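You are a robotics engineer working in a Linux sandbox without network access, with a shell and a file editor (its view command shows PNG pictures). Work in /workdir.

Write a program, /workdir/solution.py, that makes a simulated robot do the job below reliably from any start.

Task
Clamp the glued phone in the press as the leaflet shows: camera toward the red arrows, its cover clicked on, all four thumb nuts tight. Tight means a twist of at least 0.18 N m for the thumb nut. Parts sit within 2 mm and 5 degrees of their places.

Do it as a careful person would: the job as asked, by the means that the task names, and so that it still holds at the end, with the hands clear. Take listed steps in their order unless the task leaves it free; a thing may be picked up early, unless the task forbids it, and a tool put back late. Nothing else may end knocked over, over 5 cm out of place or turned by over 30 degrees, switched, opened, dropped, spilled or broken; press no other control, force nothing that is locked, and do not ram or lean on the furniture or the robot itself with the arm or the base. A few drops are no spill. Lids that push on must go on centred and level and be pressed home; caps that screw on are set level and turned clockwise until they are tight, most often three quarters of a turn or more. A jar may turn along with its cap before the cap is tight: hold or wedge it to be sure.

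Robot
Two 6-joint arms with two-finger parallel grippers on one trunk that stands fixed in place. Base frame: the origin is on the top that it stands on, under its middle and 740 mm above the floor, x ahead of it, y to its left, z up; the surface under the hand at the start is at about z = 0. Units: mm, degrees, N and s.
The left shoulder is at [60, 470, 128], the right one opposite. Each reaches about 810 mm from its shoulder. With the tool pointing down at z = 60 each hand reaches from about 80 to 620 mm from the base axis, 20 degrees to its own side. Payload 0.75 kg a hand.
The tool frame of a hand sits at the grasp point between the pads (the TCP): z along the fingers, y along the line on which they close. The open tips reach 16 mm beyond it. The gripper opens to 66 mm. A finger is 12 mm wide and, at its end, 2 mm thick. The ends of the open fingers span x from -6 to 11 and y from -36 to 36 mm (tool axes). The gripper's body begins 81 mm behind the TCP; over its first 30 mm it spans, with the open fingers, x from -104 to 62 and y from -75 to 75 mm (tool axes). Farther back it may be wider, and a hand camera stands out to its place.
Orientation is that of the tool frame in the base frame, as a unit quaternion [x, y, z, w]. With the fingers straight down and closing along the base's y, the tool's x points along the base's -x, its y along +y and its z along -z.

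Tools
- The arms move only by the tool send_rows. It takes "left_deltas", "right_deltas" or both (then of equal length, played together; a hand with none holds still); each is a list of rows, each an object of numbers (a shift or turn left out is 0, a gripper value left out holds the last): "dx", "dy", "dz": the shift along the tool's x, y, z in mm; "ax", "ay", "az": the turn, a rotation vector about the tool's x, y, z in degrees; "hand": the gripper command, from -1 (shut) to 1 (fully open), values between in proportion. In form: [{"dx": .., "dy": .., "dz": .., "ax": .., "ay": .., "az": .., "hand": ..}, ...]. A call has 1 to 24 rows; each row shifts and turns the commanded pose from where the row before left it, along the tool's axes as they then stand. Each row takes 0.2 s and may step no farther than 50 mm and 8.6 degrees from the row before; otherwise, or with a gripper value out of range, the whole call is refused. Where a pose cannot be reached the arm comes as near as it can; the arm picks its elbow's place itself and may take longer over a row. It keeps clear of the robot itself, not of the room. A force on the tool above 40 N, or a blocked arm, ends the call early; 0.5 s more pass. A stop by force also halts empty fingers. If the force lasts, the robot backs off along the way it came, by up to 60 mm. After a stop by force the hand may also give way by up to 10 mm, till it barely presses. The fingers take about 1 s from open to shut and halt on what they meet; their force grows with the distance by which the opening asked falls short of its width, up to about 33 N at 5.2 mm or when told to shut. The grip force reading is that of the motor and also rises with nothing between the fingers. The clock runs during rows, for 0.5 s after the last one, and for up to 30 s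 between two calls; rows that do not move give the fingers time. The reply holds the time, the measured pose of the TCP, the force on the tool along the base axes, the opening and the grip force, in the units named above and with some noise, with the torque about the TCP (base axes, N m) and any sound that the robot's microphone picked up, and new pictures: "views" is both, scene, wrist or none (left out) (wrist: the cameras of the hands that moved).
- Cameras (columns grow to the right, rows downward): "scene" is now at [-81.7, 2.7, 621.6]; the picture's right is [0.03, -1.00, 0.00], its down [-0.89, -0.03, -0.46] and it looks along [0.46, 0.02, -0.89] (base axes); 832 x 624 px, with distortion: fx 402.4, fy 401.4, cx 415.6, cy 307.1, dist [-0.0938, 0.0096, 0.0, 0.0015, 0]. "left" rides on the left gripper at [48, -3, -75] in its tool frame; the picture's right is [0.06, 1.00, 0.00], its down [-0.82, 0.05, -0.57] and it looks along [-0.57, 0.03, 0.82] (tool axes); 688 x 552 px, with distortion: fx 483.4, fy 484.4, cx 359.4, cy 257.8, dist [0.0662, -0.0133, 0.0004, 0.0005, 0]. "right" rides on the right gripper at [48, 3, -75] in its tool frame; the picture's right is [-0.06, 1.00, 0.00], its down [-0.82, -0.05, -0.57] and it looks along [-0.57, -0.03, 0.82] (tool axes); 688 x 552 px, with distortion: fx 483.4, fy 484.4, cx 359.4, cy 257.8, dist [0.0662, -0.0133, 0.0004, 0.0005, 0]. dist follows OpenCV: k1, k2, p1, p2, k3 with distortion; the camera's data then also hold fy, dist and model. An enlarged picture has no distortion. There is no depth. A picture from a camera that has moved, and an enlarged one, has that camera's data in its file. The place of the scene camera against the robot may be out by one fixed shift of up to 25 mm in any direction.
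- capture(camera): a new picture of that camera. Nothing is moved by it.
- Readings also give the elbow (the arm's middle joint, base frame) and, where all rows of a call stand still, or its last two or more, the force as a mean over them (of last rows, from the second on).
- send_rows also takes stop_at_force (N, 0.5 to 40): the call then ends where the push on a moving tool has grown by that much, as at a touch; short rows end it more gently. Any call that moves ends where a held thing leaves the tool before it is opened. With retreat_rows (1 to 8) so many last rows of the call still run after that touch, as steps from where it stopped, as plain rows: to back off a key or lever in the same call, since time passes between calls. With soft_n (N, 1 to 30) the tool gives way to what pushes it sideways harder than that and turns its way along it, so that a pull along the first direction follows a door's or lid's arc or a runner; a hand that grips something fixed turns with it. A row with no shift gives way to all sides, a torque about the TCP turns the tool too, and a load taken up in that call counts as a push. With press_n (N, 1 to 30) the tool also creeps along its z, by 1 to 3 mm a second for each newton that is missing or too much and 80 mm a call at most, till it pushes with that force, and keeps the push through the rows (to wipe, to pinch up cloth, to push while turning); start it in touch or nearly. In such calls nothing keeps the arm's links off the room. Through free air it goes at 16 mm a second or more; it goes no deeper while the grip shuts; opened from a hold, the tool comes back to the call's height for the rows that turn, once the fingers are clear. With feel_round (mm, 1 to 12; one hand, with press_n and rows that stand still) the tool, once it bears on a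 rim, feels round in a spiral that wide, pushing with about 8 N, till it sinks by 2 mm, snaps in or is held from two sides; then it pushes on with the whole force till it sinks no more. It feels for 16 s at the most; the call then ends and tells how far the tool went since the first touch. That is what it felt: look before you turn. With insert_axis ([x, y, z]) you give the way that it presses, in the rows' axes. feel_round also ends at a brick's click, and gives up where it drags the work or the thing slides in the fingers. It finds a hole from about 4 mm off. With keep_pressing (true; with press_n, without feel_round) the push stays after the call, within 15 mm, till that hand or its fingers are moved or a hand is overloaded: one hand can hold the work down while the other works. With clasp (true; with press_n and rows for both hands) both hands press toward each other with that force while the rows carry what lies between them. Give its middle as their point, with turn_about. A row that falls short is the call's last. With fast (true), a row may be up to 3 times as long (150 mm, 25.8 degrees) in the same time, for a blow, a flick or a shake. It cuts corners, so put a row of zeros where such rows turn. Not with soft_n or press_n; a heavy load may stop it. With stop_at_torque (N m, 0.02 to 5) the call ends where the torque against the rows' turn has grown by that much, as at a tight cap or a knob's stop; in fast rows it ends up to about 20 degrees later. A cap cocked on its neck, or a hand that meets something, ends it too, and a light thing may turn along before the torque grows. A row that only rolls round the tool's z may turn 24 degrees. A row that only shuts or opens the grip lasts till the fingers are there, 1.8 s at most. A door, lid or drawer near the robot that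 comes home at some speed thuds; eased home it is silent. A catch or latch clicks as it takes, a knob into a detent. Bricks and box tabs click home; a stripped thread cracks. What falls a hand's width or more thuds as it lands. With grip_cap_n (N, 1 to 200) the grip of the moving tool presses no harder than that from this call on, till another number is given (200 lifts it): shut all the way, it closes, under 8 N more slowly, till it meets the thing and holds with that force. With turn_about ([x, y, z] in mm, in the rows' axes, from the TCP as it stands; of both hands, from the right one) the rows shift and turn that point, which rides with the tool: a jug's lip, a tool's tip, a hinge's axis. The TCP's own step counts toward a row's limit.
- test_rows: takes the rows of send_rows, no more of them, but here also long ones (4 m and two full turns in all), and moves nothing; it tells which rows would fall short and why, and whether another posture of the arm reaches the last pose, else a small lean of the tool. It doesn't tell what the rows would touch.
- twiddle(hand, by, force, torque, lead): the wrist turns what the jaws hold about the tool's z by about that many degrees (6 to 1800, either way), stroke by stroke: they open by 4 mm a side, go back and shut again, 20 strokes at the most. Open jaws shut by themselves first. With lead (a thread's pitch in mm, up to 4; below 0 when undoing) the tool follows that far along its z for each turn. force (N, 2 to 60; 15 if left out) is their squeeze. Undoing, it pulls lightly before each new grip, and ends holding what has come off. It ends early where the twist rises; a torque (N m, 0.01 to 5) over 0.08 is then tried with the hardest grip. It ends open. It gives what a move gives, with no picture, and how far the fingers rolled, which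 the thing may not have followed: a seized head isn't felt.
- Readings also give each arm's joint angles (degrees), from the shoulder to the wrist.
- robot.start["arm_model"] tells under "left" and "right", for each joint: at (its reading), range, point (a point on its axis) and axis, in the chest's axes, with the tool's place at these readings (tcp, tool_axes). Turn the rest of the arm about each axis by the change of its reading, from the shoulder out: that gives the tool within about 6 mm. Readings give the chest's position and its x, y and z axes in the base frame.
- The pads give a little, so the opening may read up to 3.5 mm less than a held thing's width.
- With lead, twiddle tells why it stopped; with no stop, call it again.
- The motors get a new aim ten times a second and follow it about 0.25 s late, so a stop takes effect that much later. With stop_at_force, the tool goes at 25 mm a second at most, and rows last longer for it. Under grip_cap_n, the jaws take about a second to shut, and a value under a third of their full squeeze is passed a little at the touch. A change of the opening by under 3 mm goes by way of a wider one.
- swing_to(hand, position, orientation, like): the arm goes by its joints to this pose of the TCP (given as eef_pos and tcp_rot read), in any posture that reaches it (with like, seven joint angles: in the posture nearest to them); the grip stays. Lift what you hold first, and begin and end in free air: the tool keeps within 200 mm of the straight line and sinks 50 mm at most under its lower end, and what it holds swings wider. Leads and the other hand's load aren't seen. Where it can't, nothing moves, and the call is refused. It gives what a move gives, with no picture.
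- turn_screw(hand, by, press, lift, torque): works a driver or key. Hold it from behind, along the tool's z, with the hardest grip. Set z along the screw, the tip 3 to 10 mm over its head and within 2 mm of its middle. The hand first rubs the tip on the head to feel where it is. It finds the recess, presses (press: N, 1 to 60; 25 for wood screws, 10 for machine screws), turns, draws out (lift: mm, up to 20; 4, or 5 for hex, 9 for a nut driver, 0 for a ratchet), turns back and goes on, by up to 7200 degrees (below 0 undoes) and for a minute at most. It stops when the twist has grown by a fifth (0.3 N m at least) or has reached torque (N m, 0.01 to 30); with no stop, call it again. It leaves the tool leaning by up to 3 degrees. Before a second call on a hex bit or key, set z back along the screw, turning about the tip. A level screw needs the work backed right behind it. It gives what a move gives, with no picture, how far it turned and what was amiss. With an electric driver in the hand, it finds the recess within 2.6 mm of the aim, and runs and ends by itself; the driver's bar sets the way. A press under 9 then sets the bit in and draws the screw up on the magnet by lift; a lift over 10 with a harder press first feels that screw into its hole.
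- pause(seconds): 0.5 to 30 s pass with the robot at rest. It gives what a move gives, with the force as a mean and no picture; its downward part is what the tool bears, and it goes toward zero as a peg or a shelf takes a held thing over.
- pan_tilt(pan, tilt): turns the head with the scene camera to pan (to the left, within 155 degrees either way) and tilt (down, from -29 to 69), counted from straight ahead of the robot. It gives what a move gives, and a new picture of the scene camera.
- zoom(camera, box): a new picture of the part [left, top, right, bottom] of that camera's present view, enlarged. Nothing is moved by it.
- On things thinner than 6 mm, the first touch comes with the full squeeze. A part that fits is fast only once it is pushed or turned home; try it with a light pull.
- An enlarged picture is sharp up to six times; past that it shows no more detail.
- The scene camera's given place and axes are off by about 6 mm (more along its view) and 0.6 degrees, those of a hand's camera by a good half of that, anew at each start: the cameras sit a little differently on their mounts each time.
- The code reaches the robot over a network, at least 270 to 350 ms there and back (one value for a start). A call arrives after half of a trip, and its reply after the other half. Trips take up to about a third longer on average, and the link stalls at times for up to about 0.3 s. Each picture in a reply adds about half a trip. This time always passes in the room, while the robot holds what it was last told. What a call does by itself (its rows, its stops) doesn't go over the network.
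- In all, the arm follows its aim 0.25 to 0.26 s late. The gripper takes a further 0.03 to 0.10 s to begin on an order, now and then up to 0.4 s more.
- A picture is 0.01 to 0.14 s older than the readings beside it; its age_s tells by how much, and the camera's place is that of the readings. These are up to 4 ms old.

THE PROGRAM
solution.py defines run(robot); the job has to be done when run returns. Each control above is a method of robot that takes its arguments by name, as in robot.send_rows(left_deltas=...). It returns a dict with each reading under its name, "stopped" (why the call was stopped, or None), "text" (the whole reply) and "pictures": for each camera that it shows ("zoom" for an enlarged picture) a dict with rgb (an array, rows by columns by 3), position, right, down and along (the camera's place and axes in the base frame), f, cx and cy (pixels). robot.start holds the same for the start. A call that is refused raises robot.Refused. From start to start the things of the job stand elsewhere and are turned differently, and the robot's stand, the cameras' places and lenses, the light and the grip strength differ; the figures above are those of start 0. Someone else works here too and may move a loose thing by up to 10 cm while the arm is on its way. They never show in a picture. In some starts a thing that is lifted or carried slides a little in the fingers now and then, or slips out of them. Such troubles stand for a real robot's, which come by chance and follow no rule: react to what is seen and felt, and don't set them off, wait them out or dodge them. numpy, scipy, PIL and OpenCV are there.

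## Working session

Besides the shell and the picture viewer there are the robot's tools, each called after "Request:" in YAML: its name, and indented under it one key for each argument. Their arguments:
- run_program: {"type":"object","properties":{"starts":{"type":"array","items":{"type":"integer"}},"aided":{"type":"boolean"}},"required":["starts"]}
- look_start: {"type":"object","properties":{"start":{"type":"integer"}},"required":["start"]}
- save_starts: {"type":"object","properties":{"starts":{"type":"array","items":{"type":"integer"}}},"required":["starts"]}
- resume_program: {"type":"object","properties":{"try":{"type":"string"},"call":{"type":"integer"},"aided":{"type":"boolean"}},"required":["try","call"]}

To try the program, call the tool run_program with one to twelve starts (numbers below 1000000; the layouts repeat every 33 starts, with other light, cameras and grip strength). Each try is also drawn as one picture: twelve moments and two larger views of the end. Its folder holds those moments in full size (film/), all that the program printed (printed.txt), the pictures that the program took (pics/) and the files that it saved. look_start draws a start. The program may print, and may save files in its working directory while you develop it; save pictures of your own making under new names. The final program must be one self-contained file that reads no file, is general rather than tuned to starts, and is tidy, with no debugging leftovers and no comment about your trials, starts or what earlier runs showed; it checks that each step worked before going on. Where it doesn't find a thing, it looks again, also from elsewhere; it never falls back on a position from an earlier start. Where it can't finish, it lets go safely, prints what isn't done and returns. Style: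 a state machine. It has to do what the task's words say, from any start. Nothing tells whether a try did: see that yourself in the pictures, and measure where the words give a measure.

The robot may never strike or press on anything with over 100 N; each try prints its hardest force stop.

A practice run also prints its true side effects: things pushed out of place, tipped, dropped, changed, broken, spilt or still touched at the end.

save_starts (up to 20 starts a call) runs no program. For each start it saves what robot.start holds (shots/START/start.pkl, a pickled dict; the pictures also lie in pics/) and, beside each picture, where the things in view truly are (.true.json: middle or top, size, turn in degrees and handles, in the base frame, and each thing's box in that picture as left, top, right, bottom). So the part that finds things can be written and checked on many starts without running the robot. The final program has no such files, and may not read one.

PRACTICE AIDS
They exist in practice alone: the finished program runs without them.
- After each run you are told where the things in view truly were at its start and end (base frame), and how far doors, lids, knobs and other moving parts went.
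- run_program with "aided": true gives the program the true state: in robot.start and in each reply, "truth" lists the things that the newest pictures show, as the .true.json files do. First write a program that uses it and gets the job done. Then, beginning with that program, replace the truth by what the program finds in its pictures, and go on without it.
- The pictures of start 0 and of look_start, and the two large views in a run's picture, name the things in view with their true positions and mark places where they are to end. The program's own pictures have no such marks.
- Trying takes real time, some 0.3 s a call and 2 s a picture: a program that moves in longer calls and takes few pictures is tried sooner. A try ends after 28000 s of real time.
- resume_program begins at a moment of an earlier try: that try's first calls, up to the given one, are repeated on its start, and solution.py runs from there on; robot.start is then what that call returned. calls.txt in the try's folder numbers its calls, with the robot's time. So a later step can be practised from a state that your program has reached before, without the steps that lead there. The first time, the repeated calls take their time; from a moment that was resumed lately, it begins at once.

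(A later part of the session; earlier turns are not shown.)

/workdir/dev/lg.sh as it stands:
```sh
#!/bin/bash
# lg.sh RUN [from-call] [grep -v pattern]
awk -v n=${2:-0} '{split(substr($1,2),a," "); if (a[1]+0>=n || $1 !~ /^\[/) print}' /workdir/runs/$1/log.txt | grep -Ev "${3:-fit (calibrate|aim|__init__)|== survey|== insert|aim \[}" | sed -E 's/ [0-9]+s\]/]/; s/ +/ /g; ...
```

```bash
cd /workdir && cat dev/src/60_plan.py dev/src/30_models.py
```

```text
# ---------------------------------------------------------------------------
# Planning: which arm takes a part, how, and where it puts it
# ---------------------------------------------------------------------------

TRAVEL_HEIGHT = 125.0
LOOK_BACK = 45.0
BETWEEN_ARMS = np.array([170.0, 0.0])
# How far into the ground the fingertips are sent to pinch up the cover where it lies flat.
PINCH = 4.0
LEANS = (0, 12, -12, 24, -24, 35, -35, 40, 45, -45)


def raised(pose):
    """The tool's pose, lifted till the fingers and the rest of the hand pass over the press."""
    return shift(z=max(0.0, TRAVEL_HEIGHT - min(pose[2, 3], carry(pose, HAND)[:, 2].min() + 30))) @ pose


def open_width(kind):
    return min(kind.width + 11, FULL_OPENING)


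def grasp_of(kind, yaw, lean, short=0.0):
    """The tool's pose in a part's frame. With a lean of 90 or more it holds a round part that has fallen over."""
    height = kind.grip - kind.top + 5 * abs(np.sin(np.radians(lean))) * (kind is not SLEEVE)
    height, deeper = (0, 4.5) if abs(lean) >= 90 else (height, 0)
    tips = turn(z=yaw) @ shift(-kind.off_centre, 0, height) @ turn(y=lean) @ DOWN @ shift(z=deeper - short)
    return tips @ shift(*-TIP)


def grasp_yaws(kind):
    return range(0, 360, 15 if kind.round else 180)


def seating_leans(kind):
    """How the hand may lean while it puts a part into the press."""
    return [lean for lean in LEANS if abs(lean) <= (35 if kind is BAR else 12)]


def roll_of(arm, tool):
    """How far the hand is turned from the way in which its arm points."""
    toward = tool[:2, 3] - arm.shoulder[:2]
    return abs(wrapped(heading(tool @ DOWN) - np.degrees(np.arctan2(toward[1], toward[0]))))


@dataclass
class Move:
    """An arm takes a part from `source` to `target`, which is a seat's pose or a free spot.

    The grasp has this yaw and lean on the part. A `captive` part is held by the press and must not be lifted.
    """

    arm: Arm
    kind: Kind
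    source: np.ndarray
    target: np.ndarray
    grasp: np.ndarray
    yaw: float
    lean: float = 0.0
    cost: float = 0.0
    seat: Seat = None
    captive: bool = False


class Room:
    """How much room the hand has round a part at one pose, where it lies or where it is to go."""

    def __init__(self, bench, kind, pose, lying_there):
        self.bench, self.kind, self.pose, self.lying_there = bench, kind, pose, lying_there
        heights = bench.obstacles(carry(pose, kind.corners) if lying_there else None).astype(np.float32)
        self.firm = widened(np.maximum(bench.fixed, bench.tall), 2)
        self.near, self.wide = widened(heights, 2), widened(heights, 8)
        self.fingers = finger_points(open_width(kind))
        self.known = {}

    def rate(self, arm, yaw, lean):
        """The cost of a grasp, its yaw, and how far it has to stay short of its depth; None if there is no room."""
        bench, kind = self.bench, self.kind
        tool = shift(z=0 if self.lying_there else kind.drop) @ self.pose @ grasp_of(kind, yaw, lean)
        if tool[2, 2] > (-0.64 if self.lying_there or kind.round else -0.1):
            return None
        fingers, hand = carry(tool, self.fingers), carry(tool, HAND)
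        sunk = (self.firm[cells_of(fingers)] - fingers[:, 2]).max()
        short = max(0.0, sunk + 0.5 - PINCH * (kind is COVER and self.lying_there))
        if short > 0.6 * (kind.height - kind.grip) or (hand[:, 2] - self.wide[cells_of(hand)]).min() < 4:
            return None
        stretch = np.linalg.norm(carry(raised(tool), WRIST) - arm.shoulder)
        cost = short + 0.004 * roll_of(arm, tool) + 0.02 * tilt(tool) + 0.02 * max(0.0, stretch - 540)
        cost += 3 * sum((np.abs(difference(tool, failed)) < [6] * 3 + [20] * 3).all() for failed in bench.failures)
        for heights, weight in ((self.near, 0.3), (self.wide, 0.04)):
            cost += weight * max(0.0, (heights[cells_of(fingers)] - fingers[:, 2] - short).max())
        if not self.lying_there:
            cost += 0.015 * np.clip(carry(inverse(tool), bench.press[:3, 3])[0] + 30, 0, 90)
        return cost, yaw, short

    def reachable(self, arm, grasp):
        tool = self.pose @ grasp
        above = raised(tool @ shift(z=-LOOK_BACK * self.lying_there))
        return all(arm.workable(arm.angles_for(pose)) for pose in (above, raised(tool), tool))

    def allows(self, move):
        return self.rate(move.arm, move.yaw, move.lean) is not None and self.reachable(move.arm, move.grasp)

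    def stances(self, arm, lean):
        """The best workable grasp with this lean as (cost, yaw, short); both of them if the part's ends differ."""
        if (arm, lean) not in self.known:
            rated = sorted(filter(None, (self.rate(arm, yaw, lean) for yaw in grasp_yaws(self.kind))))
            workable = ((cost, yaw, short) for cost, yaw, short in rated
                        if self.reachable(arm, grasp_of(self.kind, yaw, lean, short)))
            self.known[arm, lean] = list(islice(workable, 2 if self.kind.token else 1))
        return self.known[arm, lean]


def best_move(arms, start, end, leans):
    """The cheapest way to take a part from one room to another in one go; None if there is none."""
    best, kind = None, start.kind
    for lean, arm in product(leans, arms):
        if best is not None and best.cost < 0.1 * abs(lean):
            break
        for cost, yaw, short in start.stances(arm, lean):
            for more, end_yaw, end_short in end.stances(arm, lean):
                total = cost + more + 0.06 * abs(lean)
                if (yaw == end_yaw or not kind.token) and (best is None or total < best.cost):
                    grasp = grasp_of(kind, yaw, lean, max(short, end_short))
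                    best = Move(arm, kind, start.pose, end.pose @ turn(z=end_yaw - yaw), grasp, yaw, lean, total)
    return best


def free_spots(bench, kind, near):
    """Poses at which a part can be put down on clear, level ground, the nearest first."""
    heights = bench.obstacles()
    taken = (heights > bench.ground) | (bench.ground > MAT_TOP) | ~bench.plain
    steps = cv2.morphologyEx(bench.ground, cv2.MORPH_GRADIENT, np.ones((3, 3))) > 0
    room, level = (cv2.distanceTransform((~mask).astype(np.uint8), cv2.DIST_L2, 5) * CELL for mask in (taken, steps))
    spots = []
    for yaw in [0] if kind.round else range(0, 180, 30):
        spine = carry(turn(z=yaw), np.linspace(-1, 1, 7)[:, None] * [(kind.length - kind.width) / 2, 0, 0])[:, :2]
        middles = MAP_POINTS[::5, ::5].reshape(-1, 2)
        cells = cells_of(middles[:, None] + spine)
        spare = np.minimum(room[cells].min(1) - 16, level[cells].min(1) - 8) - kind.width / 2
        costs = np.linalg.norm(middles - near, axis=1) - 4 * np.minimum(spare, 12)
        spots += [(cost, yaw, middle) for cost, middle in zip(costs[spare > 0], middles[spare > 0])]
    given = []
    for _, yaw, middle in sorted(spots, key=lambda spot: spot[0]):
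        if all(yaw != other_yaw or np.linalg.norm(middle - other) > 30 for other_yaw, other in given):
            given.append((yaw, middle))
            yield shift(*middle, bench.ground[cells_of(middle)] + kind.top) @ turn(z=yaw)


def plan(bench, pose, seat):
    """The next move that brings the part at this pose to the seat, or to a spot from which it can get there."""
    kind, arms = seat.kind, bench.rig.arms
    on_side = kind.round and tilt(pose) > 60
    start = Room(bench, kind, pose, True)
    end = Room(bench, kind, bench.press @ seat.pose, False)
    if pose[2, 2] > 0 and (tilt(pose) < 5 or not kind.round):
        move = best_move(arms, start, end, seating_leans(kind))
        if move is not None and (move.cost < 7 or not kind.round):
            move.seat = seat
            return move
    starts = [start, Room(bench, kind, pose @ turn(x=180), True)] if on_side and kind is not NUT else [start]
    spots = list(islice(free_spots(bench, kind, BETWEEN_ARMS), 48))
    for spot in spots:
        moves = list(filter(None, (best_move(arms, way, Room(bench, kind, spot, False), LEANS) for way in starts)))
        if moves and best_move(arms, Room(bench, kind, spot, True), end, seating_leans(kind)) is not None:
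            return min(moves, key=lambda move: move.cost)
    if on_side:
        return lay_on_side(bench, start, spots)
    if pose[2, 2] < 0:
        tip_over = lay_on_side if kind.round else lean_on_end
        return tip_over(bench, start, spots) or shunt(bench, start, spots, tip_over)
    return None


def lay_on_side(bench, start, spots):
    """A move that lays a fallen round part on its side, where a leaning hand can take it to stand it up."""
    kind, arms = start.kind, bench.rig.arms
    for spot, bearing in product(spots, (90, -90, 45, -45, 135, -135, 0, 180)):
        laid = shift(z=kind.width / 2 - kind.top) @ spot @ turn(z=bearing) @ turn(y=90)
        move = best_move(arms, start, Room(bench, kind, laid, False), (90, -90, 134, -140))
        if move is not None:
            onward = best_move(arms, Room(bench, kind, laid, True), Room(bench, kind, spot, False), LEANS[-3:])
            if onward is not None and onward.cost < 10:
                return move
    return None


def lean_on_end(bench, start, spots):
    """A move that stands an upended flat part on its end, so far over that it settles right side up when let go."""
    kind, foot = start.kind, shift(start.kind.length / 2, 0, -start.kind.top)
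    for spot, yaw in product(spots, (0, 180)):
        leaning = spot @ turn(z=yaw) @ foot @ turn(y=76) @ inverse(foot)
        move = best_move(bench.rig.arms, start, Room(bench, kind, leaning, False), (156, -156))
        if move is not None:
            return move
    return None


def shunt(bench, start, spots, tip_over):
    """A move that takes an upended part, just as it lies, to a spot where there is room to tip it over."""
    kind, arms = start.kind, bench.rig.arms
    for spot in spots:
        upended = spot @ turn(y=180)
        move = best_move(arms, start, Room(bench, kind, upended, False), [180])
        if move is not None and tip_over(bench, Room(bench, kind, upended, True), spots) is not None:
            return move
    return None


def way_back(bench, move):
    """Where the held part can be put down again: where it lay, or a free spot if that was on the press."""
    if np.linalg.norm((move.source - bench.press)[:2, 3]) < 110:
        for spot in islice(free_spots(bench, move.kind, move.source[:2, 3]), 12):
            for _, yaw, _ in Room(bench, move.kind, spot, False).stances(move.arm, move.lean):
                return spot @ turn(z=yaw - move.yaw)
    return move.source


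def move_in_place(bench, seat):
    """A move by which the nearest arm takes hold of a seated part."""
    kind, source, target = seat.kind, bench.press @ bench.seated[seat], bench.press @ seat.pose
    arm = bench.rig.nearest_arm(target[:3, 3])
    yaw = min(grasp_yaws(kind), key=lambda yaw: roll_of(arm, target @ grasp_of(kind, yaw, 0)))
    return Move(arm, kind, source, target, grasp_of(kind, yaw, 0), yaw, seat=seat, captive=True)
# ---------------------------------------------------------------------------
# The things of the job, and the hand
# ---------------------------------------------------------------------------

UP = np.array([0.0, 0.0, 1.0])
MAT_TOP = 6.0
PLATE_TOP = 16.0
STUDS = [(-35.0, 48.0), (35.0, -48.0), (35.0, 48.0), (-35.0, -48.0)]
STUD_HEIGHT = 51.0
GUIDE_HEIGHT = 11.0


def press_shape():
    """The press, from the middle of its plate's top; its red arrows point along x."""
    def block(x0, x1, y0, y1):
        top = GUIDE_HEIGHT
        return np.vstack([box(x0, x1, y0, y1, 0, top - 2), box(x0 + 2, x1 - 2, y0 + 2, y1 - 2, top, top)])

    shape = [Body(box(-79, 79, -65.1, 65.1, -10, 0), BRIGHT, above=-0.01)]
    for side in (1, -1):
        shape.append(Body([[77, 50 * side, 0], [60, 59 * side, 0], [60, 41 * side, 0]], RED, UP))
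        shape.append(Body(block(62.5, 68.5, -16, 16) * [side, 1, 1], RED if side > 0 else DARK))
        shape += [Body(block(45, 55, 30, 36) * [end, side, 1], DARK) for end in (1, -1)]
    for x, y in STUDS:
        shape.append(Body(np.vstack([circle(3, 0, x, y, 16), circle(3, STUD_HEIGHT - 1.5, x, y, 16),
                                     circle(1.9, STUD_HEIGHT, x, y, 16)])))
    return shape


PRESS = press_shape()

# The mat, from the middle of its top, and the pegs that stand on it.
MAT = [Body(oblong(292, 599.2, 12, 0), np.array([0.5, -1.5, 1.0]), UP)]
PEGS = [circle(2.5, height, x, -108 - 52 * place) for x, height in ((-109, 9), (-57, 5)) for place in range(4)]
LEAFLET_LEAN = 27.0


class Kind:
    """A kind of part. Its frame lies in its middle, with x along its length or z along its hole.

    `colour` gives its hue, how far that may be out, and its least and greatest saturation.
    `marks` are outlines on its top; `token` is a spot whose brightness tells its two ends apart.
    It may lie on a `riser` of that height. The fingertips hold it `grip` above its underside,
    and so far `off_centre` that the hand's camera sees its marks. A round one may stand on a narrower `hub`.
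    """

    def __init__(self, name, size, colour, corner=None, marks=(), token=None, roughness=0.2, riser=0, grip=1.5,
                 off_centre=0, hub=None):
        self.name, self.colour, self.token, self.riser = name, colour, token, riser
        self.grip, self.off_centre = grip, off_centre
        self.round, self.pale = corner is None, colour[1] == 180
        self.length, self.width, self.height = size
        self.top, self.drop = self.height / 2, max(0, 1 - grip)
        face = circle(self.width / 2, self.top) if self.round else oblong(self.length, self.width, corner, self.top)
        back = face - UP * (self.height - (0 if hub is None else hub[1]))
        self.corners = np.vstack([face, back])
        self.shape = [Body(self.corners, roughness=roughness), Body(face, facing=UP, roughness=roughness)]
        self.details = [Body(points + [0, 0, self.top], tint, UP) for points, tint in marks]
        if hub is not None:
            foot = circle(hub[0] / 2, -self.top)
            self.corners = np.vstack([self.corners, foot])
            self.shape.append(Body(back, facing=-UP, roughness=roughness))
            self.details.append(Body(np.vstack([foot, foot + UP * hub[1]])))
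            self.details += [Body(points - [0, 0, self.top], tint, -UP) for points, tint in marks]
        self.shape += self.details


PALE = (0, 180, 0, 0.27)
GREEN_PAD = Kind("green pad", (124, 59, 6), (139, 9, 0.55, 1), 7.2, riser=8)
PHONE = Kind("phone", (124, 59, 8), (0, 180, 0, 0.45), 7.8, token=((43, -8.5, 3), 1), riser=8,
             marks=[(oblong(116.9, 51.9, 4.5, -1.1), DARK), (box(34, 52, -21, 4, -1, -1), BRIGHT)])
COVER = Kind("cover", (120, 55, 1), PALE, 6.2, [(circle(4.6, 0, 53, 16), DARK)], token=((53, 16, 0.5), -1), riser=8,
             grip=-6)
ORANGE_PAD = Kind("orange pad", (98, 54, 10), (21, 8, 0.65, 1), 5.1)
# Under the bars, which throw shadows on it, the orange pad is told from its surroundings by its lack of blue.
SEATED_PAD = [Body(ORANGE_PAD.corners, np.array([0.1, 0, -0.8]))]
BAR = Kind("bar", (119.8, 22, 9.8), (214, 14, 0.38, 1), 0.5, [(circle(3.7, 0, x), None) for x in (48, -48)],
           grip=5.5, off_centre=20)
SLEEVE = Kind("sleeve", (14, 14, 24.8), PALE, marks=[(circle(3.5, 0), None)], grip=12)
RING = Kind("ring", (18.9, 18.9, 7.9), (1, 12, 0.4, 1), marks=[(circle(3.5, 0), None)])
HUB = 16, 4
NUT = Kind("nut", (25.1, 25.1, 14), (45, 17, 0.3, 0.92), marks=[(circle(3.4, 0), None)], roughness=0.6, grip=2, hub=HUB)


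class Seat:
    """Where a part belongs, in the press's frame.

    The part is still free of the press `entry` above its seat, and is let go `rest` above it.
    It counts as in if it is then within `play` sideways and no corner is more than `proud` too high.
    """

    def __init__(self, kind, x, y, floor, clear, yaw=0, rest=0, play=2.0, proud=1.8):
        self.kind, self.pose = kind, shift(x, y, floor + kind.top) @ turn(z=yaw)
        self.entry, self.rest, self.play, self.proud = clear - floor, rest, play, proud


def leaflet_steps():
    """The seats in the leaflet's order, step by step."""
    return [[Seat(GREEN_PAD, 0, 0, 0, GUIDE_HEIGHT)],
            [Seat(PHONE, 0, 0, 6, GUIDE_HEIGHT)],
            [Seat(COVER, 0, 0, 14, 18)],
            [Seat(ORANGE_PAD, 0, 0, 14, 14, play=1.2)],
            [Seat(SLEEVE, x, y, 0, STUD_HEIGHT, rest=7) for x, y in STUDS],
            [Seat(BAR, x, 0, 25, STUD_HEIGHT, yaw=90, rest=3, play=3, proud=3) for x in (35, -35)],
            [Seat(RING, x, y, 35, STUD_HEIGHT) for x, y in STUDS],
            [Seat(NUT, x, y, 43, STUD_HEIGHT, rest=6, play=1.5, proud=5) for x, y in STUDS]]


# Sections through a finger in the tool's frame: z, x from and to, y from and to (counted from its pad).
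FINGER = [(16, -1.75, 8.24, -0.14, 1.45), (-10, -10.9, 13.5, 1.0, 12.8), (-60, -30, 26, 2.0, 34)]
TIP = np.array([3.0, 0.0, 16.0])


def fingers_shape(opening):
    shape = []
    for side in (1, -1):
        rings = [box(x0, x1, y0 + opening / 2, y1 + opening / 2, z, z) * [1, side, 1] for z, x0, x1, y0, y1 in FINGER]
        shape += [Body(np.vstack(pair), DARK) for pair in zip(rings, rings[1:])]
    return shape


def finger_points(opening):
    """Points on the skin of both fingers."""
    sections = np.array(FINGER)[::-1]
    points = []
    for z in (16, 12, 7, 0, -10, -22, -35, -48):
        x0, x1, y0, y1 = (np.interp(z, sections[:, 0], column) for column in sections[:, 1:].T)
        for x, y, side in product(np.linspace(x0, x1, 4), (y0, y1), (1, -1)):
            points.append((x, side * (y + opening / 2), z))
    return np.array(points)


def hand_points():
    """Points that fill the gripper's rail, its two camera housings and the wrist."""
    blocks = [(-36, 32, -75, 75, -115, -81), (-104, -36, -24, 24, -125, -81), (32, 62, -15, 15, -100, -68),
              (-36, 36, -36, 36, -235, -115)]
    grids = [[np.linspace(low, high, (high - low) // 16 + 2) for low, high in np.reshape(block, (3, 2))]
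             for block in blocks]
    return np.array([point for grid in grids for point in product(*grid)])


HAND = hand_points()
```

```bash
cd /workdir && cat runs/029_start23/printed.txt; dev/lg.sh 029_start23 72 | head -120 | cut -c1-200
```

```text
Setback in insert: the phone does not go into its place.
clicked
[72] fit look_at_press 0.79 [-0.01 -0.02 -0.00 -0.00 -0.00 -0.00]
[72] fit locate 0.95 [-0.36 0.28 -0.00 -0.00 0.00 0.04]
[72] inspect green pad [-0.37 0.27 -0.00 0.04] TRUE [310.0, 25.0, 19.0] yaw -90.0 tilt 0 press [312.66 25.63] -0.59
[73] fit look_at_press 0.79 [0.00 0.01 -0.00 -0.00 -0.00 0.01]
[75] contrast phone 0.64
[75] == fetch phone left from [411.63 166.51 17.43] t0 to [312.66 25.64 26.00] lean 12 cost 4.1 seat
[78] fit sight_part 0.93 [-0.72 0.45 -1.10 -0.11 0.25 -0.09]
[79] settle [-0.62 0.99 -1.15 0.27]
[80] edge [-0.18 0.43 0.01 0.35] tilt [-0.04 -0.40] {'learn': False}
[81] set_opening 0 -> 58.8
[84] fit look_in_hand 0.88 [1.90 0.31 -0.13 -0.03 -0.04 0.09]
[84] look_in_hand True [2.04 0.31 -1.33 -0.27 0.55 -0.16] w 58.8 est [314.49 25.67 44.06] TRUE [309.0, 25.0, 45.0] yaw -90.0 tilt 0
[84] fit sight_press 0.66 [-0.07 -0.20 -0.38 -0.28 0.07 -0.45]
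[84] sight_seat off [-0.06 -0.15 -0.38 -0.28 0.07 -0.45] part in seat [1.89 0.18 18.44 0.44 0.13 0.46]
[85] edge [0.00 -0.68 0.02 -0.01] tilt [-0.28 -0.40] {'down': np.True_}
[85] settle [0.00 -0.68 -1.48 -0.01]
[86] edge [-1.18 0.66 -2.42 -0.10] tilt [0.04 -0.24] w0
[87] edge [-1.45 0.76 -2.22 -0.15] tilt [0.12 -0.26] w0
[88] edge [-2.07 -0.02 -1.02 -0.31] tilt [0.18 -0.35] w1.2
[88] lower True at [2.03 -0.10 9.64]
[89] fit look_in_hand 0.88 [0.89 0.00 -0.32 0.03 -0.14 0.01]
[89] look_in_hand True [2.93 0.31 -1.65 -0.24 0.41 -0.15] w 58.8 est [315.63 25.50 25.75] TRUE [309.0, 26.0, 27.0] yaw -90.0 tilt 1
[89] fit sight_press 0.86 [-1.04 -0.63 -0.58 -0.08 0.07 -0.16]
[89] sight_seat off [-1.03 -0.62 -0.58 -0.08 0.07 -0.16] part in seat [4.00 0.48 0.33 -0.35 0.49 0.01]
[89] sits False
[91] fit look_in_hand 0.88 [0.16 -0.01 -0.04 -0.02 0.00 0.01]
[91] look_in_hand True [3.09 0.30 -1.69 -0.27 0.41 -0.14] w 58.8 est [313.77 25.64 43.74] TRUE [307.0, 25.0, 44.0] yaw -90.0 tilt 0
[91] fit sight_press 0.80 [-0.04 -0.11 -0.51 -0.32 0.09 -0.54]
[91] sight_seat off [-0.02 -0.06 -0.51 -0.32 0.09 -0.54] part in seat [1.13 0.05 18.25 0.23 -0.23 0.06]
[92] edge [-1.07 0.86 0.73 0.02] tilt [-0.27 0.08] {'down': np.True_}
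[93] edge [1.07 -1.99 2.14 0.09] tilt [-1.01 -0.58] {'down': np.False_}
[94] edge [0.58 -0.55 2.59 0.12] tilt [-0.47 -0.45] {'down': np.False_}
[95] edge [0.04 -0.92 2.94 -0.12] tilt [-0.55 -0.42] {'down': np.False_}
[96] edge [-0.30 -0.76 3.44 -0.09] tilt [-0.40 -0.35] {'down': np.False_}
[96] settle [-0.31 -0.39 1.94 -0.09]
[97] edge [-0.75 0.36 -2.84 0.17] tilt [0.07 -0.15] w0
[98] edge [-0.84 0.43 -2.82 0.06] tilt [0.15 -0.25] w0
[99] edge [-1.16 0.49 -2.71 -0.18] tilt [0.37 -0.40] w1.2
[100] edge [-2.50 -0.08 -2.13 -0.40] tilt [0.60 -0.40] w2.2
[100] lower False at [2.51 0.09 10.61]
[101] fit look_in_hand 0.89 [-0.28 0.02 -0.17 0.35 -1.06 -0.03]
[101] look_in_hand True [2.81 0.31 -1.86 0.09 -0.65 -0.17] w 58.8 est [314.94 25.70 26.85] TRUE [309.0, 26.0, 28.0] yaw -90.0 tilt 2
[101] fit sight_press 0.87 [-0.98 -0.54 -0.55 -0.09 0.05 -0.11]
[101] sight_seat off [-0.97 -0.53 -0.55 -0.09 0.05 -0.11] part in seat [3.24 0.58 1.39 -0.47 1.50 -0.08]
[101] sits False
[103] fit look_in_hand 0.90 [0.20 -0.04 -0.05 -0.20 -0.08 0.04]
[103] look_in_hand True [3.01 0.28 -1.91 -0.11 -0.74 -0.13] w 58.8 est [313.24 27.61 43.02] TRUE [306.0, 27.0, 44.0] yaw -90.0 tilt 0
[103] fit sight_press 0.85 [-0.27 -0.02 -0.45 -0.17 0.10 -0.27]
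[103] sight_seat off [-0.25 0.01 -0.45 -0.17 0.10 -0.27] part in seat [0.83 1.95 17.47 -0.03 -0.04 -0.30]
[104] edge [1.01 -1.52 2.59 0.02] tilt [-0.09 -0.12] {'down': np.True_}
[105] edge [-1.23 1.21 4.31 -0.03] tilt [0.67 0.34] {'down': np.False_}
[106] edge [-0.47 0.13 4.43 0.05] tilt [0.41 0.14] {'down': np.False_}
[106] settle [-0.47 0.13 2.93 0.05]
[107] edge [-0.38 0.77 -3.02 0.35] tilt [0.61 0.15] w0
[108] edge [-0.44 0.83 -3.03 0.31] tilt [0.67 0.10] w0
[109] edge [-0.60 0.96 -2.86 0.15] tilt [0.80 0.06] w1.2
[110] edge [-0.31 0.91 -2.60 0.11] tilt [1.07 -0.05] w2.2
[110] lower False at [0.05 0.47 11.15]
[111] fit look_in_hand 0.91 [-0.16 0.03 -0.34 0.88 -2.35 -0.05]
[111] look_in_hand True [2.85 0.31 -2.25 0.77 -3.08 -0.19] w 58.8 est [312.63 26.09 27.51] TRUE [306.0, 26.0, 28.0] yaw -90.0 tilt 2
[111] fit sight_press 0.96 [-0.97 -0.37 -0.66 -0.09 0.08 -0.07]
[111] sight_seat off [-0.95 -0.35 -0.66 -0.09 0.08 -0.07] part in seat [0.92 0.80 2.17 -0.25 2.40 -0.45]
[111] sits False
[113] fit look_in_hand 0.92 [-0.01 -0.01 0.00 0.03 -0.01 -0.00]
[113] look_in_hand True [2.85 0.31 -2.24 0.80 -3.09 -0.19] w 58.8 est [312.98 28.07 43.73] TRUE [306.0, 28.0, 44.0] yaw -90.0 tilt 0
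[113] fit sight_press 0.92 [-0.65 -0.23 -0.37 -0.04 0.07 -0.01]
[113] sight_seat off [-0.64 -0.22 -0.37 -0.04 0.07 -0.01] part in seat [0.96 2.65 18.09 -0.08 -0.07 -0.50]
[115] edge [-1.03 2.56 0.82 0.23] tilt [0.85 0.06] {'down': np.False_}
[116] edge [-1.91 0.68 1.23 -0.13] tilt [0.32 0.20] {'down': np.False_}
[117] edge [-1.10 1.28 1.36 -0.15] tilt [0.50 -0.11] {'down': np.False_}
[118] edge [-0.05 0.12 1.91 0.32] tilt [0.08 -0.48] {'down': np.False_}
[118] settle [0.39 -0.39 0.41 0.32]
[119] edge [-0.43 -0.42 -3.00 -0.27] tilt [0.26 -0.21] w0
[120] edge [-0.56 -0.29 -3.06 -0.33] tilt [0.34 -0.19] w0
[121] edge [-0.59 -0.33 -2.93 -0.31] tilt [0.60 -0.33] w1.2
[122] edge [-0.40 -0.46 -2.74 -0.17] tilt [0.73 -0.48] w2.2
[122] lower False at [-0.20 -1.01 11.38]
[123] fit look_in_hand 0.93 [-0.20 -0.02 -0.36 0.33 -1.94 -0.07]
[123] look_in_hand True [2.65 0.28 -2.60 1.14 -5.04 -0.25] w 58.8 est [312.32 24.67 27.77] TRUE [306.0, 25.0, 28.0] yaw -90.0 tilt 2
[123] fit sight_press 0.97 [-0.93 -0.51 -0.44 -0.05 0.06 -0.05]
[123] sight_seat off [-0.92 -0.50 -0.44 -0.05 0.06 -0.05] part in seat [0.57 -0.47 2.20 -0.36 2.43 0.19]
[123] sits False
[125] fit look_in_hand 0.92 [0.03 0.00 -0.04 0.07 0.06 -0.02]
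[125] look_in_hand True [2.68 0.29 -2.64 1.21 -4.98 -0.28] w 58.8 est [311.83 24.58 43.17] TRUE [305.0, 24.0, 44.0] yaw -90.0 tilt 0
[125] fit sight_press 0.90 [-0.63 -0.38 -0.36 -0.01 0.08 0.02]
[125] sight_seat off [-0.62 -0.38 -0.36 -0.01 0.08 0.02] part in seat [-0.22 -0.68 17.53 0.13 0.05 0.15]
[126] edge [1.20 -0.49 2.72 0.06] tilt [-0.26 0.33] {'down': np.True_}
[127] edge [-0.85 0.86 6.02 0.07] tilt [-0.08 0.78] {'down': np.False_}
[129] edge [-1.33 2.44 0.60 -0.12] tilt [0.77 0.40] {'down': np.False_}
[130] edge [-0.62 0.55 -1.20 0.02] tilt [0.33 0.31] {'down': np.False_}
[130] settle [-0.62 0.55 -2.70 0.02]
[131] edge [1.14 -0.41 -3.08 0.33] tilt [0.61 0.08] w0
[132] edge [0.68 0.02 -2.88 0.12] tilt [0.89 0.40] w0
[133] edge [0.52 0.36 -3.04 0.03] tilt [1.11 0.67] w1.2
[134] edge [0.32 0.24 -3.07 -0.24] tilt [1.45 0.93] w2.2
[134] lower False at [0.30 -0.51 11.70]
[135] fit look_in_hand 0.89 [-0.17 0.03 -0.29 0.52 -3.31 -0.02]
[135] look_in_hand True [2.51 0.31 -2.93 1.74 -8.29 -0.28] w 58.8 est [312.82 25.12 28.01] TRUE [307.0, 25.0, 29.0] yaw -90.0 tilt 3
[135] fit sight_press 0.97 [-1.02 -0.66 -0.42 -0.04 0.05 -0.09]
[135] sight_seat off [-1.02 -0.65 -0.42 -0.04 0.05 -0.09] part in seat [1.18 0.13 2.44 -0.87 2.40 0.19]
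[135] sits False
[137] fit look_in_hand 0.88 [0.03 0.00 -0.05 -0.03 0.02 -0.03]
[137] look_in_hand True [2.54 0.31 -2.98 1.71 -8.27 -0.31] w 58.8 est [312.37 27.40 44.87] TRUE [306.0, 27.0, 45.0] yaw -90.0 tilt 0
[137] fit sight_press 1.00 [-0.77 -0.54 -0.41 -0.03 0.05 -0.05]
[137] sight_seat off [-0.77 -0.54 -0.41 -0.03 0.05 -0.05] part in seat [0.48 2.29 19.28 0.26 0.04 0.23]
[138] edge [2.01 -3.10 2.87 -0.02] tilt [0.10 -0.71] {'down': np.True_}
[140] edge [-1.15 2.08 3.14 -0.02] tilt [0.67 0.21] {'down': np.False_}
[141] edge [-0.99 1.16 3.32 0.07] tilt [0.42 0.19] {'down': np.False_}
[142] edge [-0.36 0.19 3.82 0.05] tilt [-0.03 -0.21] {'down': np.False_}
[142] settle [0.04 -0.28 2.32 0.05]
[143] edge [0.48 -0.44 -3.21 0.14] tilt [0.21 -0.27] w0
[144] edge [0.38 -0.22 -3.29 0.13] tilt [0.30 -0.23] w0
[145] edge [0.05 0.16 -3.19 0.03] tilt [0.62 -0.10] w1.2
[146] edge [-0.04 0.25 -3.12 -0.09] tilt [0.89 -0.06] w2.2
[146] lower False at [-2.01 -0.74 11.71]
[147] fit look_in_hand 0.88 [-0.08 -0.03 -0.29 -0.31 -2.57 0.03]
[147] look_in_hand True [2.46 0.28 -3.27 1.41 -10.83 -0.22] w 58.8 est [310.58 24.97 27.99] TRUE [304.0, 25.0, 29.0] yaw -90.0 tilt 3
[147] fit sight_press 1.00 [-0.82 -0.62 -0.55 -0.01 0.08 0.03]
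[147] sight_seat off [-0.81 -0.62 -0.55 -0.01 0.08 0.03] part in seat [-1.27 -0.05 2.55 -1.20 2.60 -0.10]
[147] sits False
```

```bash
cd /workdir && ls runs/029_start23/dbg | sed -n 1,60p | tr '\n' ' '; cat dev/src/20_vision.py; cat dev/hooks.py
```

```text
0007_1_calibrate.jpg 0008_2_calibrate.jpg 0047_3___init__.jpg 0049_4_look_at_press.jpg 0053_5_sight_part.jpg 0062_6_look_in_hand.jpg 0062_7_sight_press.jpg 0068_8_look_in_hand.jpg 0068_9_sight_press.jpg 0072_10_look_at_press.jpg 0072_11_locate.jpg 0073_12_look_at_press.jpg 0078_13_sight_part.jpg 0084_14_look_in_hand.jpg 0084_15_sight_press.jpg 0089_16_look_in_hand.jpg 0089_17_sight_press.jpg 0091_18_look_in_hand.jpg 0091_19_sight_press.jpg 0101_20_look_in_hand.jpg 0101_21_sight_press.jpg 0103_22_look_in_hand.jpg 0103_23_sight_press.jpg 0111_24_look_in_hand.jpg 0111_25_sight_press.jpg 0113_26_look_in_hand.jpg 0113_27_sight_press.jpg 0123_28_look_in_hand.jpg 0123_29_sight_press.jpg 0125_30_look_in_hand.jpg 0125_31_sight_press.jpg 0135_32_look_in_hand.jpg 0135_33_sight_press.jpg 0137_34_look_in_hand.jpg 0137_35_sight_press.jpg 0147_36_look_in_hand.jpg 0147_37_sight_press.jpg 0150_38_look_in_hand.jpg 0157_39_look_at_press.jpg 0157_40_locate.jpg 0161_41_sight_part.jpg 0169_42_look_in_hand.jpg 0169_43_sight_press.jpg 0177_44_look_in_hand.jpg 0177_45_sight_press.jpg 0181_46_look_at_press.jpg 0181_47_locate.jpg 0182_48_look_at_press.jpg 0186_49_sight_part.jpg 0194_50_look_in_hand.jpg 0200_51_look_at_press.jpg 0206_52_sight_part.jpg 0221_53_look_in_hand.jpg 0228_54_look_at_press.jpg 0233_55_sight_part.jpg 0245_56_look_in_hand.jpg 0252_57_look_at_press.jpg 0257_58_sight_part.jpg 0268_59_look_in_hand.jpg 0274_60_look_at_press.jpg # ---------------------------------------------------------------------------
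# Vision: fitting the outlines of known shapes to the edges in a picture
# ---------------------------------------------------------------------------

BRIGHT = np.array([1, 1, 1]) / 3
DARK = -BRIGHT
RED = np.array([1, -0.5, -0.5])


class View:
    """A picture, freed of the camera's colour cast `white`, with its lens and with the camera's pose."""

    def __init__(self, picture, pose, white=1.0):
        self.rgb = (np.asarray(picture["rgb"]) / white).astype(np.float32)
        self.height, self.width = self.rgb.shape[:2]
        self.pose, self.blurs = pose, {}
        self.focal = np.array([picture["f"], picture.get("fy", picture["f"])], float)
        self.centre = np.array([picture["cx"], picture["cy"]], float)
        self.lens = np.array(picture.get("dist", [0] * 5), float)

    @staticmethod
    def given_pose(picture):
        return framed([picture["right"], picture["down"], picture["along"]], picture["position"])

    @property
    def eye(self):
        return self.pose[:3, 3]

    def local(self, points):
        return (np.asarray(points, float) - self.eye) @ self.pose[:3, :3]

    def pixels(self, points):
        local = self.local(points)
        depth = np.maximum(local[..., 2], 1)
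        x, y = local[..., 0] / depth, local[..., 1] / depth
        k1, k2, p1, p2, k3 = self.lens
        r2 = np.minimum(x * x + y * y, 2.5)
        gain = 1 + r2 * (k1 + r2 * (k2 + r2 * k3))
        bent = np.stack([x * gain + 2 * p1 * x * y + p2 * (r2 + 2 * x * x),
                         y * gain + p1 * (r2 + 2 * y * y) + 2 * p2 * x * y], -1)
        return bent * self.focal + self.centre

    def pixels_per_mm(self, point):
        return self.focal[0] / max(self.local(point)[2], 1)

    def inside(self, pixels, border=0):
        return ((pixels >= border) & (pixels <= np.array([self.width, self.height]) - 1 - border)).all(-1)

    def sample(self, pixels, image=None):
        pixels = np.asarray(pixels, np.float32)
        return cv2.remap(self.rgb if image is None else image, pixels[..., 0], pixels[..., 1],
                         cv2.INTER_LINEAR, borderMode=cv2.BORDER_REPLICATE)

    def colours_at(self, points):
        return self.sample(self.pixels(points)[None])[0]

    def blurred(self, sigma):
        if sigma not in self.blurs:
            self.blurs[sigma] = cv2.GaussianBlur(self.rgb, (0, 0), sigma)
        return self.blurs[sigma]

    def box_round(self, points):
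        """The box in the picture, 4 to 3 and at most a sixfold enlargement, that holds these points."""
        pixels = self.pixels(points)
        low, high = pixels.min(0), pixels.max(0)
        full = np.array([self.width, self.height], float)
        half = full * np.clip(((high - low) / full).max(), 1 / 6, 0.9) / 2
        middle = np.clip((low + high) / 2, half, full - half)
        return [int(round(v)) for v in (*(middle - half), *(middle + half))]


class Body:
    """A convex solid, or a flat patch that is seen from the side `facing`.

    `tint` weighs the colours so that the inside of its outline is the brighter side (None: any contrast).
    The outline lower than `above` is left out, and the true one may be off by `roughness`.
    """

    def __init__(self, points, tint=None, facing=None, above=-np.inf, roughness=0.2):
        self.points = np.asarray(points, float)
        self.tint, self.facing, self.above, self.roughness = tint, facing, above, roughness
        self.planes = None if facing is not None else np.unique(ConvexHull(self.points).equations.round(5), axis=0)
        self.middle = (self.points.min(0) + self.points.max(0)) / 2
        self.radius = np.linalg.norm(self.points - self.middle, axis=1).max()

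    def moved(self, pose):
        facing = None if self.facing is None else pose[:3, :3] @ self.facing
        return Body(carry(pose, self.points), self.tint, facing, self.above, self.roughness)

    def hides(self, eye, rays, lengths, margin):
        """Which of these rays from the eye pass through the body, grown by the margin, before their ends."""
        result = np.zeros(len(rays), bool)
        if self.planes is None:
            return result
        toward = self.middle - eye
        near = toward @ toward - (rays @ toward) ** 2 < (self.radius + 2 * margin) ** 2
        if near.any():
            slope = rays[near] @ self.planes[:, :3].T + 1e-9
            crossing = (margin - self.planes[:, :3] @ eye - self.planes[:, 3]) / slope
            enters = np.where(slope < 0, crossing, 0).max(1)
            leaves = np.where(slope > 0, crossing, np.inf).min(1)
            result[near] = (enters < leaves) & (enters < lengths[near] - 4 * margin - 0.5)
        return result

    def outline(self, view, pose, spacing):
        """Points along the silhouette, and a step onward from each, in the body's own frame."""
        local = view.local(carry(pose, self.points))
        flat = local[:, :2] / np.maximum(local[:, 2:], 1) * view.focal
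        first = cv2.convexHull(flat.astype(np.float32), returnPoints=False)[:, 0]
        second = np.roll(first, -1)
        lengths = np.linalg.norm(flat[second] - flat[first], axis=1)
        ends = np.cumsum(lengths)
        count = int(np.clip(ends[-1] / spacing, 10, 160))
        along = (np.arange(count) + 0.5) * ends[-1] / count
        side = np.searchsorted(ends, along)
        left = ends[side] - along
        edges = (self.points[second] - self.points[first])[side]
        points = self.points[second][side] - edges * (left / lengths[side])[:, None]
        corner = (lengths[side] > 12) & (np.minimum(left, lengths[side] - left) < 2)
        keep = ~corner & (points[:, 2] >= self.above)
        return points[keep], edges[keep] * 0.01


class Outline:
    """The visible silhouette points of a shape (a list of bodies) at some pose."""

    def __init__(self, view, shape, pose, blockers=(), spacing=5):
        eye = carry(inverse(pose), view.eye)
        margin = 2.5 / view.pixels_per_mm(pose[:3, 3])
        parts = [(np.zeros((0, 3)), np.zeros((0, 3)), np.zeros((0, 4)))]
        for body in shape:
            if body.facing is not None and (eye - body.points[0]) @ body.facing <= 0:
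                continue
            points, steps = body.outline(view, pose, spacing)
            places, others = carry(pose, points), [other for other in shape if other is not body]
            seen = view.inside(view.pixels(places), 4) & ~hidden(view, places, [(others, pose)], margin)
            tint = np.zeros(3) if body.tint is None else body.tint
            parts.append((points[seen], steps[seen], np.tile([*tint, body.roughness], (seen.sum(), 1))))
        points, steps, traits = (np.vstack(column) for column in zip(*parts))
        seen = ~hidden(view, carry(pose, points), blockers, margin + 0.7)
        self.points, self.tints, self.roughness = points[seen], traits[seen, :3], traits[seen, 3]
        self.pixels = view.pixels(carry(pose, self.points))
        along = view.pixels(carry(pose, self.points + steps[seen])) - self.pixels
        along /= np.linalg.norm(along, axis=1, keepdims=True) + 1e-12
        self.along, self.normals = along, np.c_[along[:, 1], -along[:, 0]]

    def contrast(self, step):
        """Edge strength from the colour step (inside less outside) at each point."""
        tinted = np.einsum("n...c,nc->n...", step, self.tints)
        plain = np.sqrt((step * step).mean(-1))
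        return np.where(self.tints.any(1).reshape((-1,) + (1,) * (plain.ndim - 1)), tinted, plain)

    def best_shift(self, view, radius):
        """The shift in the picture, within the radius, that lays the outline on the most contrast."""
        stride = max(1.5, radius / 14)
        grid = np.arange(-radius, radius + 0.01, stride)
        shifts = np.stack(np.meshgrid(grid, grid), -1).reshape(-1, 2)
        image = view.blurred(round(0.8 * stride, 1))
        places, across = self.pixels[:, None] + shifts, self.normals[:, None] * stride
        step = view.sample(places - across, image) - view.sample(places + across, image)
        score = np.clip(self.contrast(step), -25, 25).sum(0)
        return shifts[np.argmax(score * (1 - 0.15 * (shifts ** 2).sum(1) / radius ** 2))]

    def nearest_edges(self, view, reach):
        """How far out along its normal each point's edge lies, and how strong that is."""
        offsets = np.arange(-reach - 2, reach + 2.01, 0.5)
        places = self.pixels[:, None] + self.normals[:, None] * offsets[:, None]
        profile = sum(view.sample(places + self.along[:, None] * side) for side in (-1.3, 0, 1.3)) / 3
        strength = self.contrast(profile[:, :-4] - profile[:, 4:])
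        profile = 255 * (profile / 255) ** 1.5
        slope = cv2.GaussianBlur(self.contrast(profile[:, :-4] - profile[:, 4:]), (5, 1), 1.0)
        offsets = offsets[3:-3]
        peaks = (slope[:, 1:-1] >= slope[:, :-2]) & (slope[:, 1:-1] > slope[:, 2:])
        strength = np.where(peaks, strength[:, 1:-1], 0)
        best = np.argmax(np.sqrt(np.maximum(strength, 0)) * np.exp(-0.4 * (offsets / reach) ** 2), 1)
        rows = np.arange(len(best))
        before, peak, after = slope[rows, best], slope[rows, best + 1], slope[rows, best + 2]
        fraction = np.clip((before - after) / np.minimum(before - 2 * peak + after, -1e-6), -1, 1)
        return offsets[best] + 0.25 * fraction, strength[rows, best]


def hidden(view, points, blockers, margin):
    """Which points are hidden by the blockers, a list of (shape, pose)."""
    result = np.zeros(len(points), bool)
    for shape, pose in blockers:
        back = inverse(pose)
        eye = carry(back, view.eye)
        rays = carry(back, points) - eye
        lengths = np.linalg.norm(rays, axis=1)
        rays /= lengths[:, None]
        for body in shape:
            result |= body.hides(eye, rays, lengths, margin)
    return result


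def fit(view, shape, guess, spread, blockers=(), search=0.0, slack=1.5):
    """The shape's pose that fits the picture, and the share of its outline that lies on edges.

    `spread` says how far the guess may be out (three shifts, three turns, base axes), `search`
    how many mm to look around for the shape, `slack` how many mm its outline may then still be off.
    """
    spread = np.asarray(spread, float) + 1e-3
    scale = view.pixels_per_mm(guess[:3, 3])
    pose = guess

    def rates(points):
        places = carry(pose, points)
        base = view.pixels(places)
        by_shift = np.stack([view.pixels(places + 0.1 * axis) - base for axis in np.eye(3)], -1) / 0.1
        by_turn = np.cross((places - pose[:3, 3])[:, None], by_shift) * np.pi / 180
        return np.concatenate([by_shift, by_turn], -1)

    if search:
        outline = Outline(view, shape, pose, blockers, 8)
        if len(outline.points) < 8:
            return guess, 0.0
        rate = rates(outline.points).mean(0) * spread
        move = rate.T @ np.linalg.solve(rate @ rate.T, outline.best_shift(view, search * scale))
        pose = nudged(pose, move * spread)
    reach = max(slack * scale, 3.0)
    for reach in [*np.geomspace(reach, 3, 2 + int(np.log(reach / 3) / 0.5)), 3]:
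        outline = Outline(view, shape, pose, blockers)
        if len(outline.points) < 8:
            return guess, 0.0
        play = np.maximum(1.2, outline.roughness * scale)
        offsets, strength = outline.nearest_edges(view, max(reach, 1.5 * play.max()))
        edges = outline.pixels + outline.normals * offsets[:, None]
        trust = np.clip((strength - 5) / 10, 0, 1) / ((play / 3) ** 2 * max(1, len(edges) / 40))
        rate = np.einsum("nk,nkj->nj", outline.normals, rates(outline.points))
        for softness in (0.6, 0.3, 0.2, 0.2):
            misses = ((edges - view.pixels(carry(pose, outline.points))) * outline.normals).sum(1)
            weights = trust / (1 + (misses / np.maximum(softness * reach, 0.6 * play)) ** 2)
            matrix = rate.T @ (rate * weights[:, None]) + np.diag(spread ** -2)
            pull = rate.T @ (weights * misses) + difference(guess, pose) / spread ** 2
            pose = nudged(pose, np.linalg.solve(matrix, pull))
    return pose, float(np.mean((np.abs(misses) < play) & (strength > 8)))


def best_fit(view, shape, guess, spread, blockers=(), search=5.0):
    """The best of several fits, each of which starts more freely than the one before."""
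    best = guess, 0.0
    for wide, slack, turns in ((0, 1, 0), (search, 1, 0), (0, 1.5, 1), (search, 2.5, 1)):
        pose = fit(view, shape, guess, np.multiply(spread, [1, 1, 1] + [turns] * 3), blockers, wide, slack)[0]
        pose, share = fit(view, shape, pose, spread, blockers, slack=0.6)
        if share > best[1] + 0.04:
            best = pose, share
        if best[1] > 0.9:
            break
    return best

import io, glob
_G = globals()
class _P(pickle.Pickler):
    def persistent_id(s, o):
        if isinstance(o, Recorder): return 'robot'
        if isinstance(o, type) and _G.get(o.__name__) is o and o.__module__ == Job.__module__: return o.__name__
        if isinstance(o, Kind): return next(k for k, v in _G.items() if v is o)
def _load(path, robot):
    u = pickle.Unpickler(open(path, 'rb')); u.persistent_load = lambda k: robot if k == 'robot' else _G[k]
    return u.load()
def print(*a): log('PRINT', *a); builtins.print(*a)
_NAMES = {'green pad': 'green press pad', 'phone': 'glued phone', 'cover': 'white phone cover', 'orange pad': 'orange press pad', 'bar': 'press bar', 'sleeve': 'stop sleeve', 'ring': 'buffer ring', 'nut': 'thumb nut'}
def _truth(kind, near):
    T = Dev.truth
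    if not T: return ''
    T = T['things'] if isinstance(T, dict) else T
    c = [t for t in T if t['name'] == _NAMES[kind.name]]
    if not c: return ''
    t = min(c, key=lambda t: np.linalg.norm(np.array(t['centre']) - near[:3, 3]))
    return f"TRUE {t['centre']} yaw {t.get('yaw')} tilt {t.get('tilt')}"
def _state(name):
    f = getattr(Job, name)
    def g(s):
        m = s.move; Dev.job = s
        log('==', name, '' if m is None else f'{m.kind.name} {m.arm.side} from {m.source[:3,3]} t{tilt(m.source):.0f} to {m.target[:3,3]} lean {tilt(m.grasp):.0f} cost {m.cost:.1f} {"seat" if m.seat else "relay"}')
        if Dev.dir:
            os.makedirs('states', exist_ok=True)
            if s.rig.scene is not None: s.rig.scene.blurs = {}
            b = io.BytesIO(); _P(b).dump((s, name, getattr(s.rig.robot, 'start'))); import gzip
            open(f'states/{Dev.n}.pkl', 'wb').write(b.getvalue()) if name in SAVE else None
        return f(s)
    g.__name__ = name; setattr(Job, name, g)
SAVE = ('survey', 'click', 'run_down', 'recover', 'finish', 'insert')
for _n in ('calibrate', 'survey', 'search', 'fetch', 'set_down', 'insert', 'lay_on', 'check', 'click', 'straighten', 'run_down', 'draw_up', 'recover', 'finish', 'give_up'):
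    if hasattr(Job, _n): _state(_n)
def _spy(cls, name, say):
    f = getattr(cls, name)
    def g(s, *a, **k):
        r = f(s, *a, **k); log('  ', name, say(s, r, *a, **k)); return r
    setattr(cls, name, g)
def _tip(arm): return carry(inverse(Dev.job.bench.press) @ arm.tool, [0, 0, 16])
_spy(Bench, 'strayed', lambda s, r, x, v: f'{r} {difference(s.seated[x], x.pose)[[0, 1, 5]]} {_truth(x.kind, s.press @ x.pose)} {_truth(PHONE, s.press)}')
_spy(Arm, 'edge', lambda s, r, goal, point, **k: f'{s.miss(goal, point)} tilt {difference(goal, s.tool)[3:5]} {k}')
_spy(Arm, 'set_opening', lambda s, r, o, **k: f'{o} -> {s.opening}')
_spy(Job, 'look_in_hand', lambda s, r, v: f'{r} {difference(s.held, inverse(s.move.grasp))} w {s.move.arm.opening} est {(s.move.arm.tool @ s.held)[:3,3]} {_truth(s.move.kind, s.move.arm.tool @ s.held)}')
_spy(Job, 'lower', lambda s, r, *a: f'{r} at {(inverse(s.bench.press) @ s.move.arm.tool @ s.held)[:3,3]}')
_spy(Job, 'sight_seat', lambda s, r: f'off {difference(r, s.move.target)} part in seat {difference(s.move.arm.tool @ s.held, r)}')
_spy(Arm, 'settle', lambda s, r, *a, **k: f'{s.miss(*a[:2])}')
_spy(Bench, 'inspect', lambda s, r, x, *a: f'{x.kind.name} {difference(s.seated[x], x.pose)[[0, 1, 2, 5]] if x in s.seated else "NOT SEATED"} {_truth(x.kind, s.press @ x.pose)} press {s.press[:2, 3]} {heading(s.press):.2f}')
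_spy(Arm, 'roll_to', lambda s, r, *a, **k: f'{a[0]:.0f} at {s.rolled:.0f} twist {r} w {s.opening} tip-in-press {_tip(s)} {_truth(NUT, s.tool)}')
_spy(Job, 'sits', lambda s, r: f'{r}')
_spy(Calibration, 'calibrate', lambda s, r, arm: f'{s.press[:3,3]} {heading(s.press):.2f} n {len(s.sightings)} rms {np.sqrt((M(s)**2).mean(0))}')
_fresh = _run
def _run(robot):
    if robot.start['time_s'] < 0.5: return _fresh(robot)
    run_, n = open('/workdir/dev/resume.txt').read().split()
    job, name, start = _load(f'/workdir/runs/{run_}/states/{n}.pkl', robot)
    robot.start = start; Dev.n = int(n)
    if 'resumed' in _G: return resumed(job, name)
    job.run(getattr(job, name))
```

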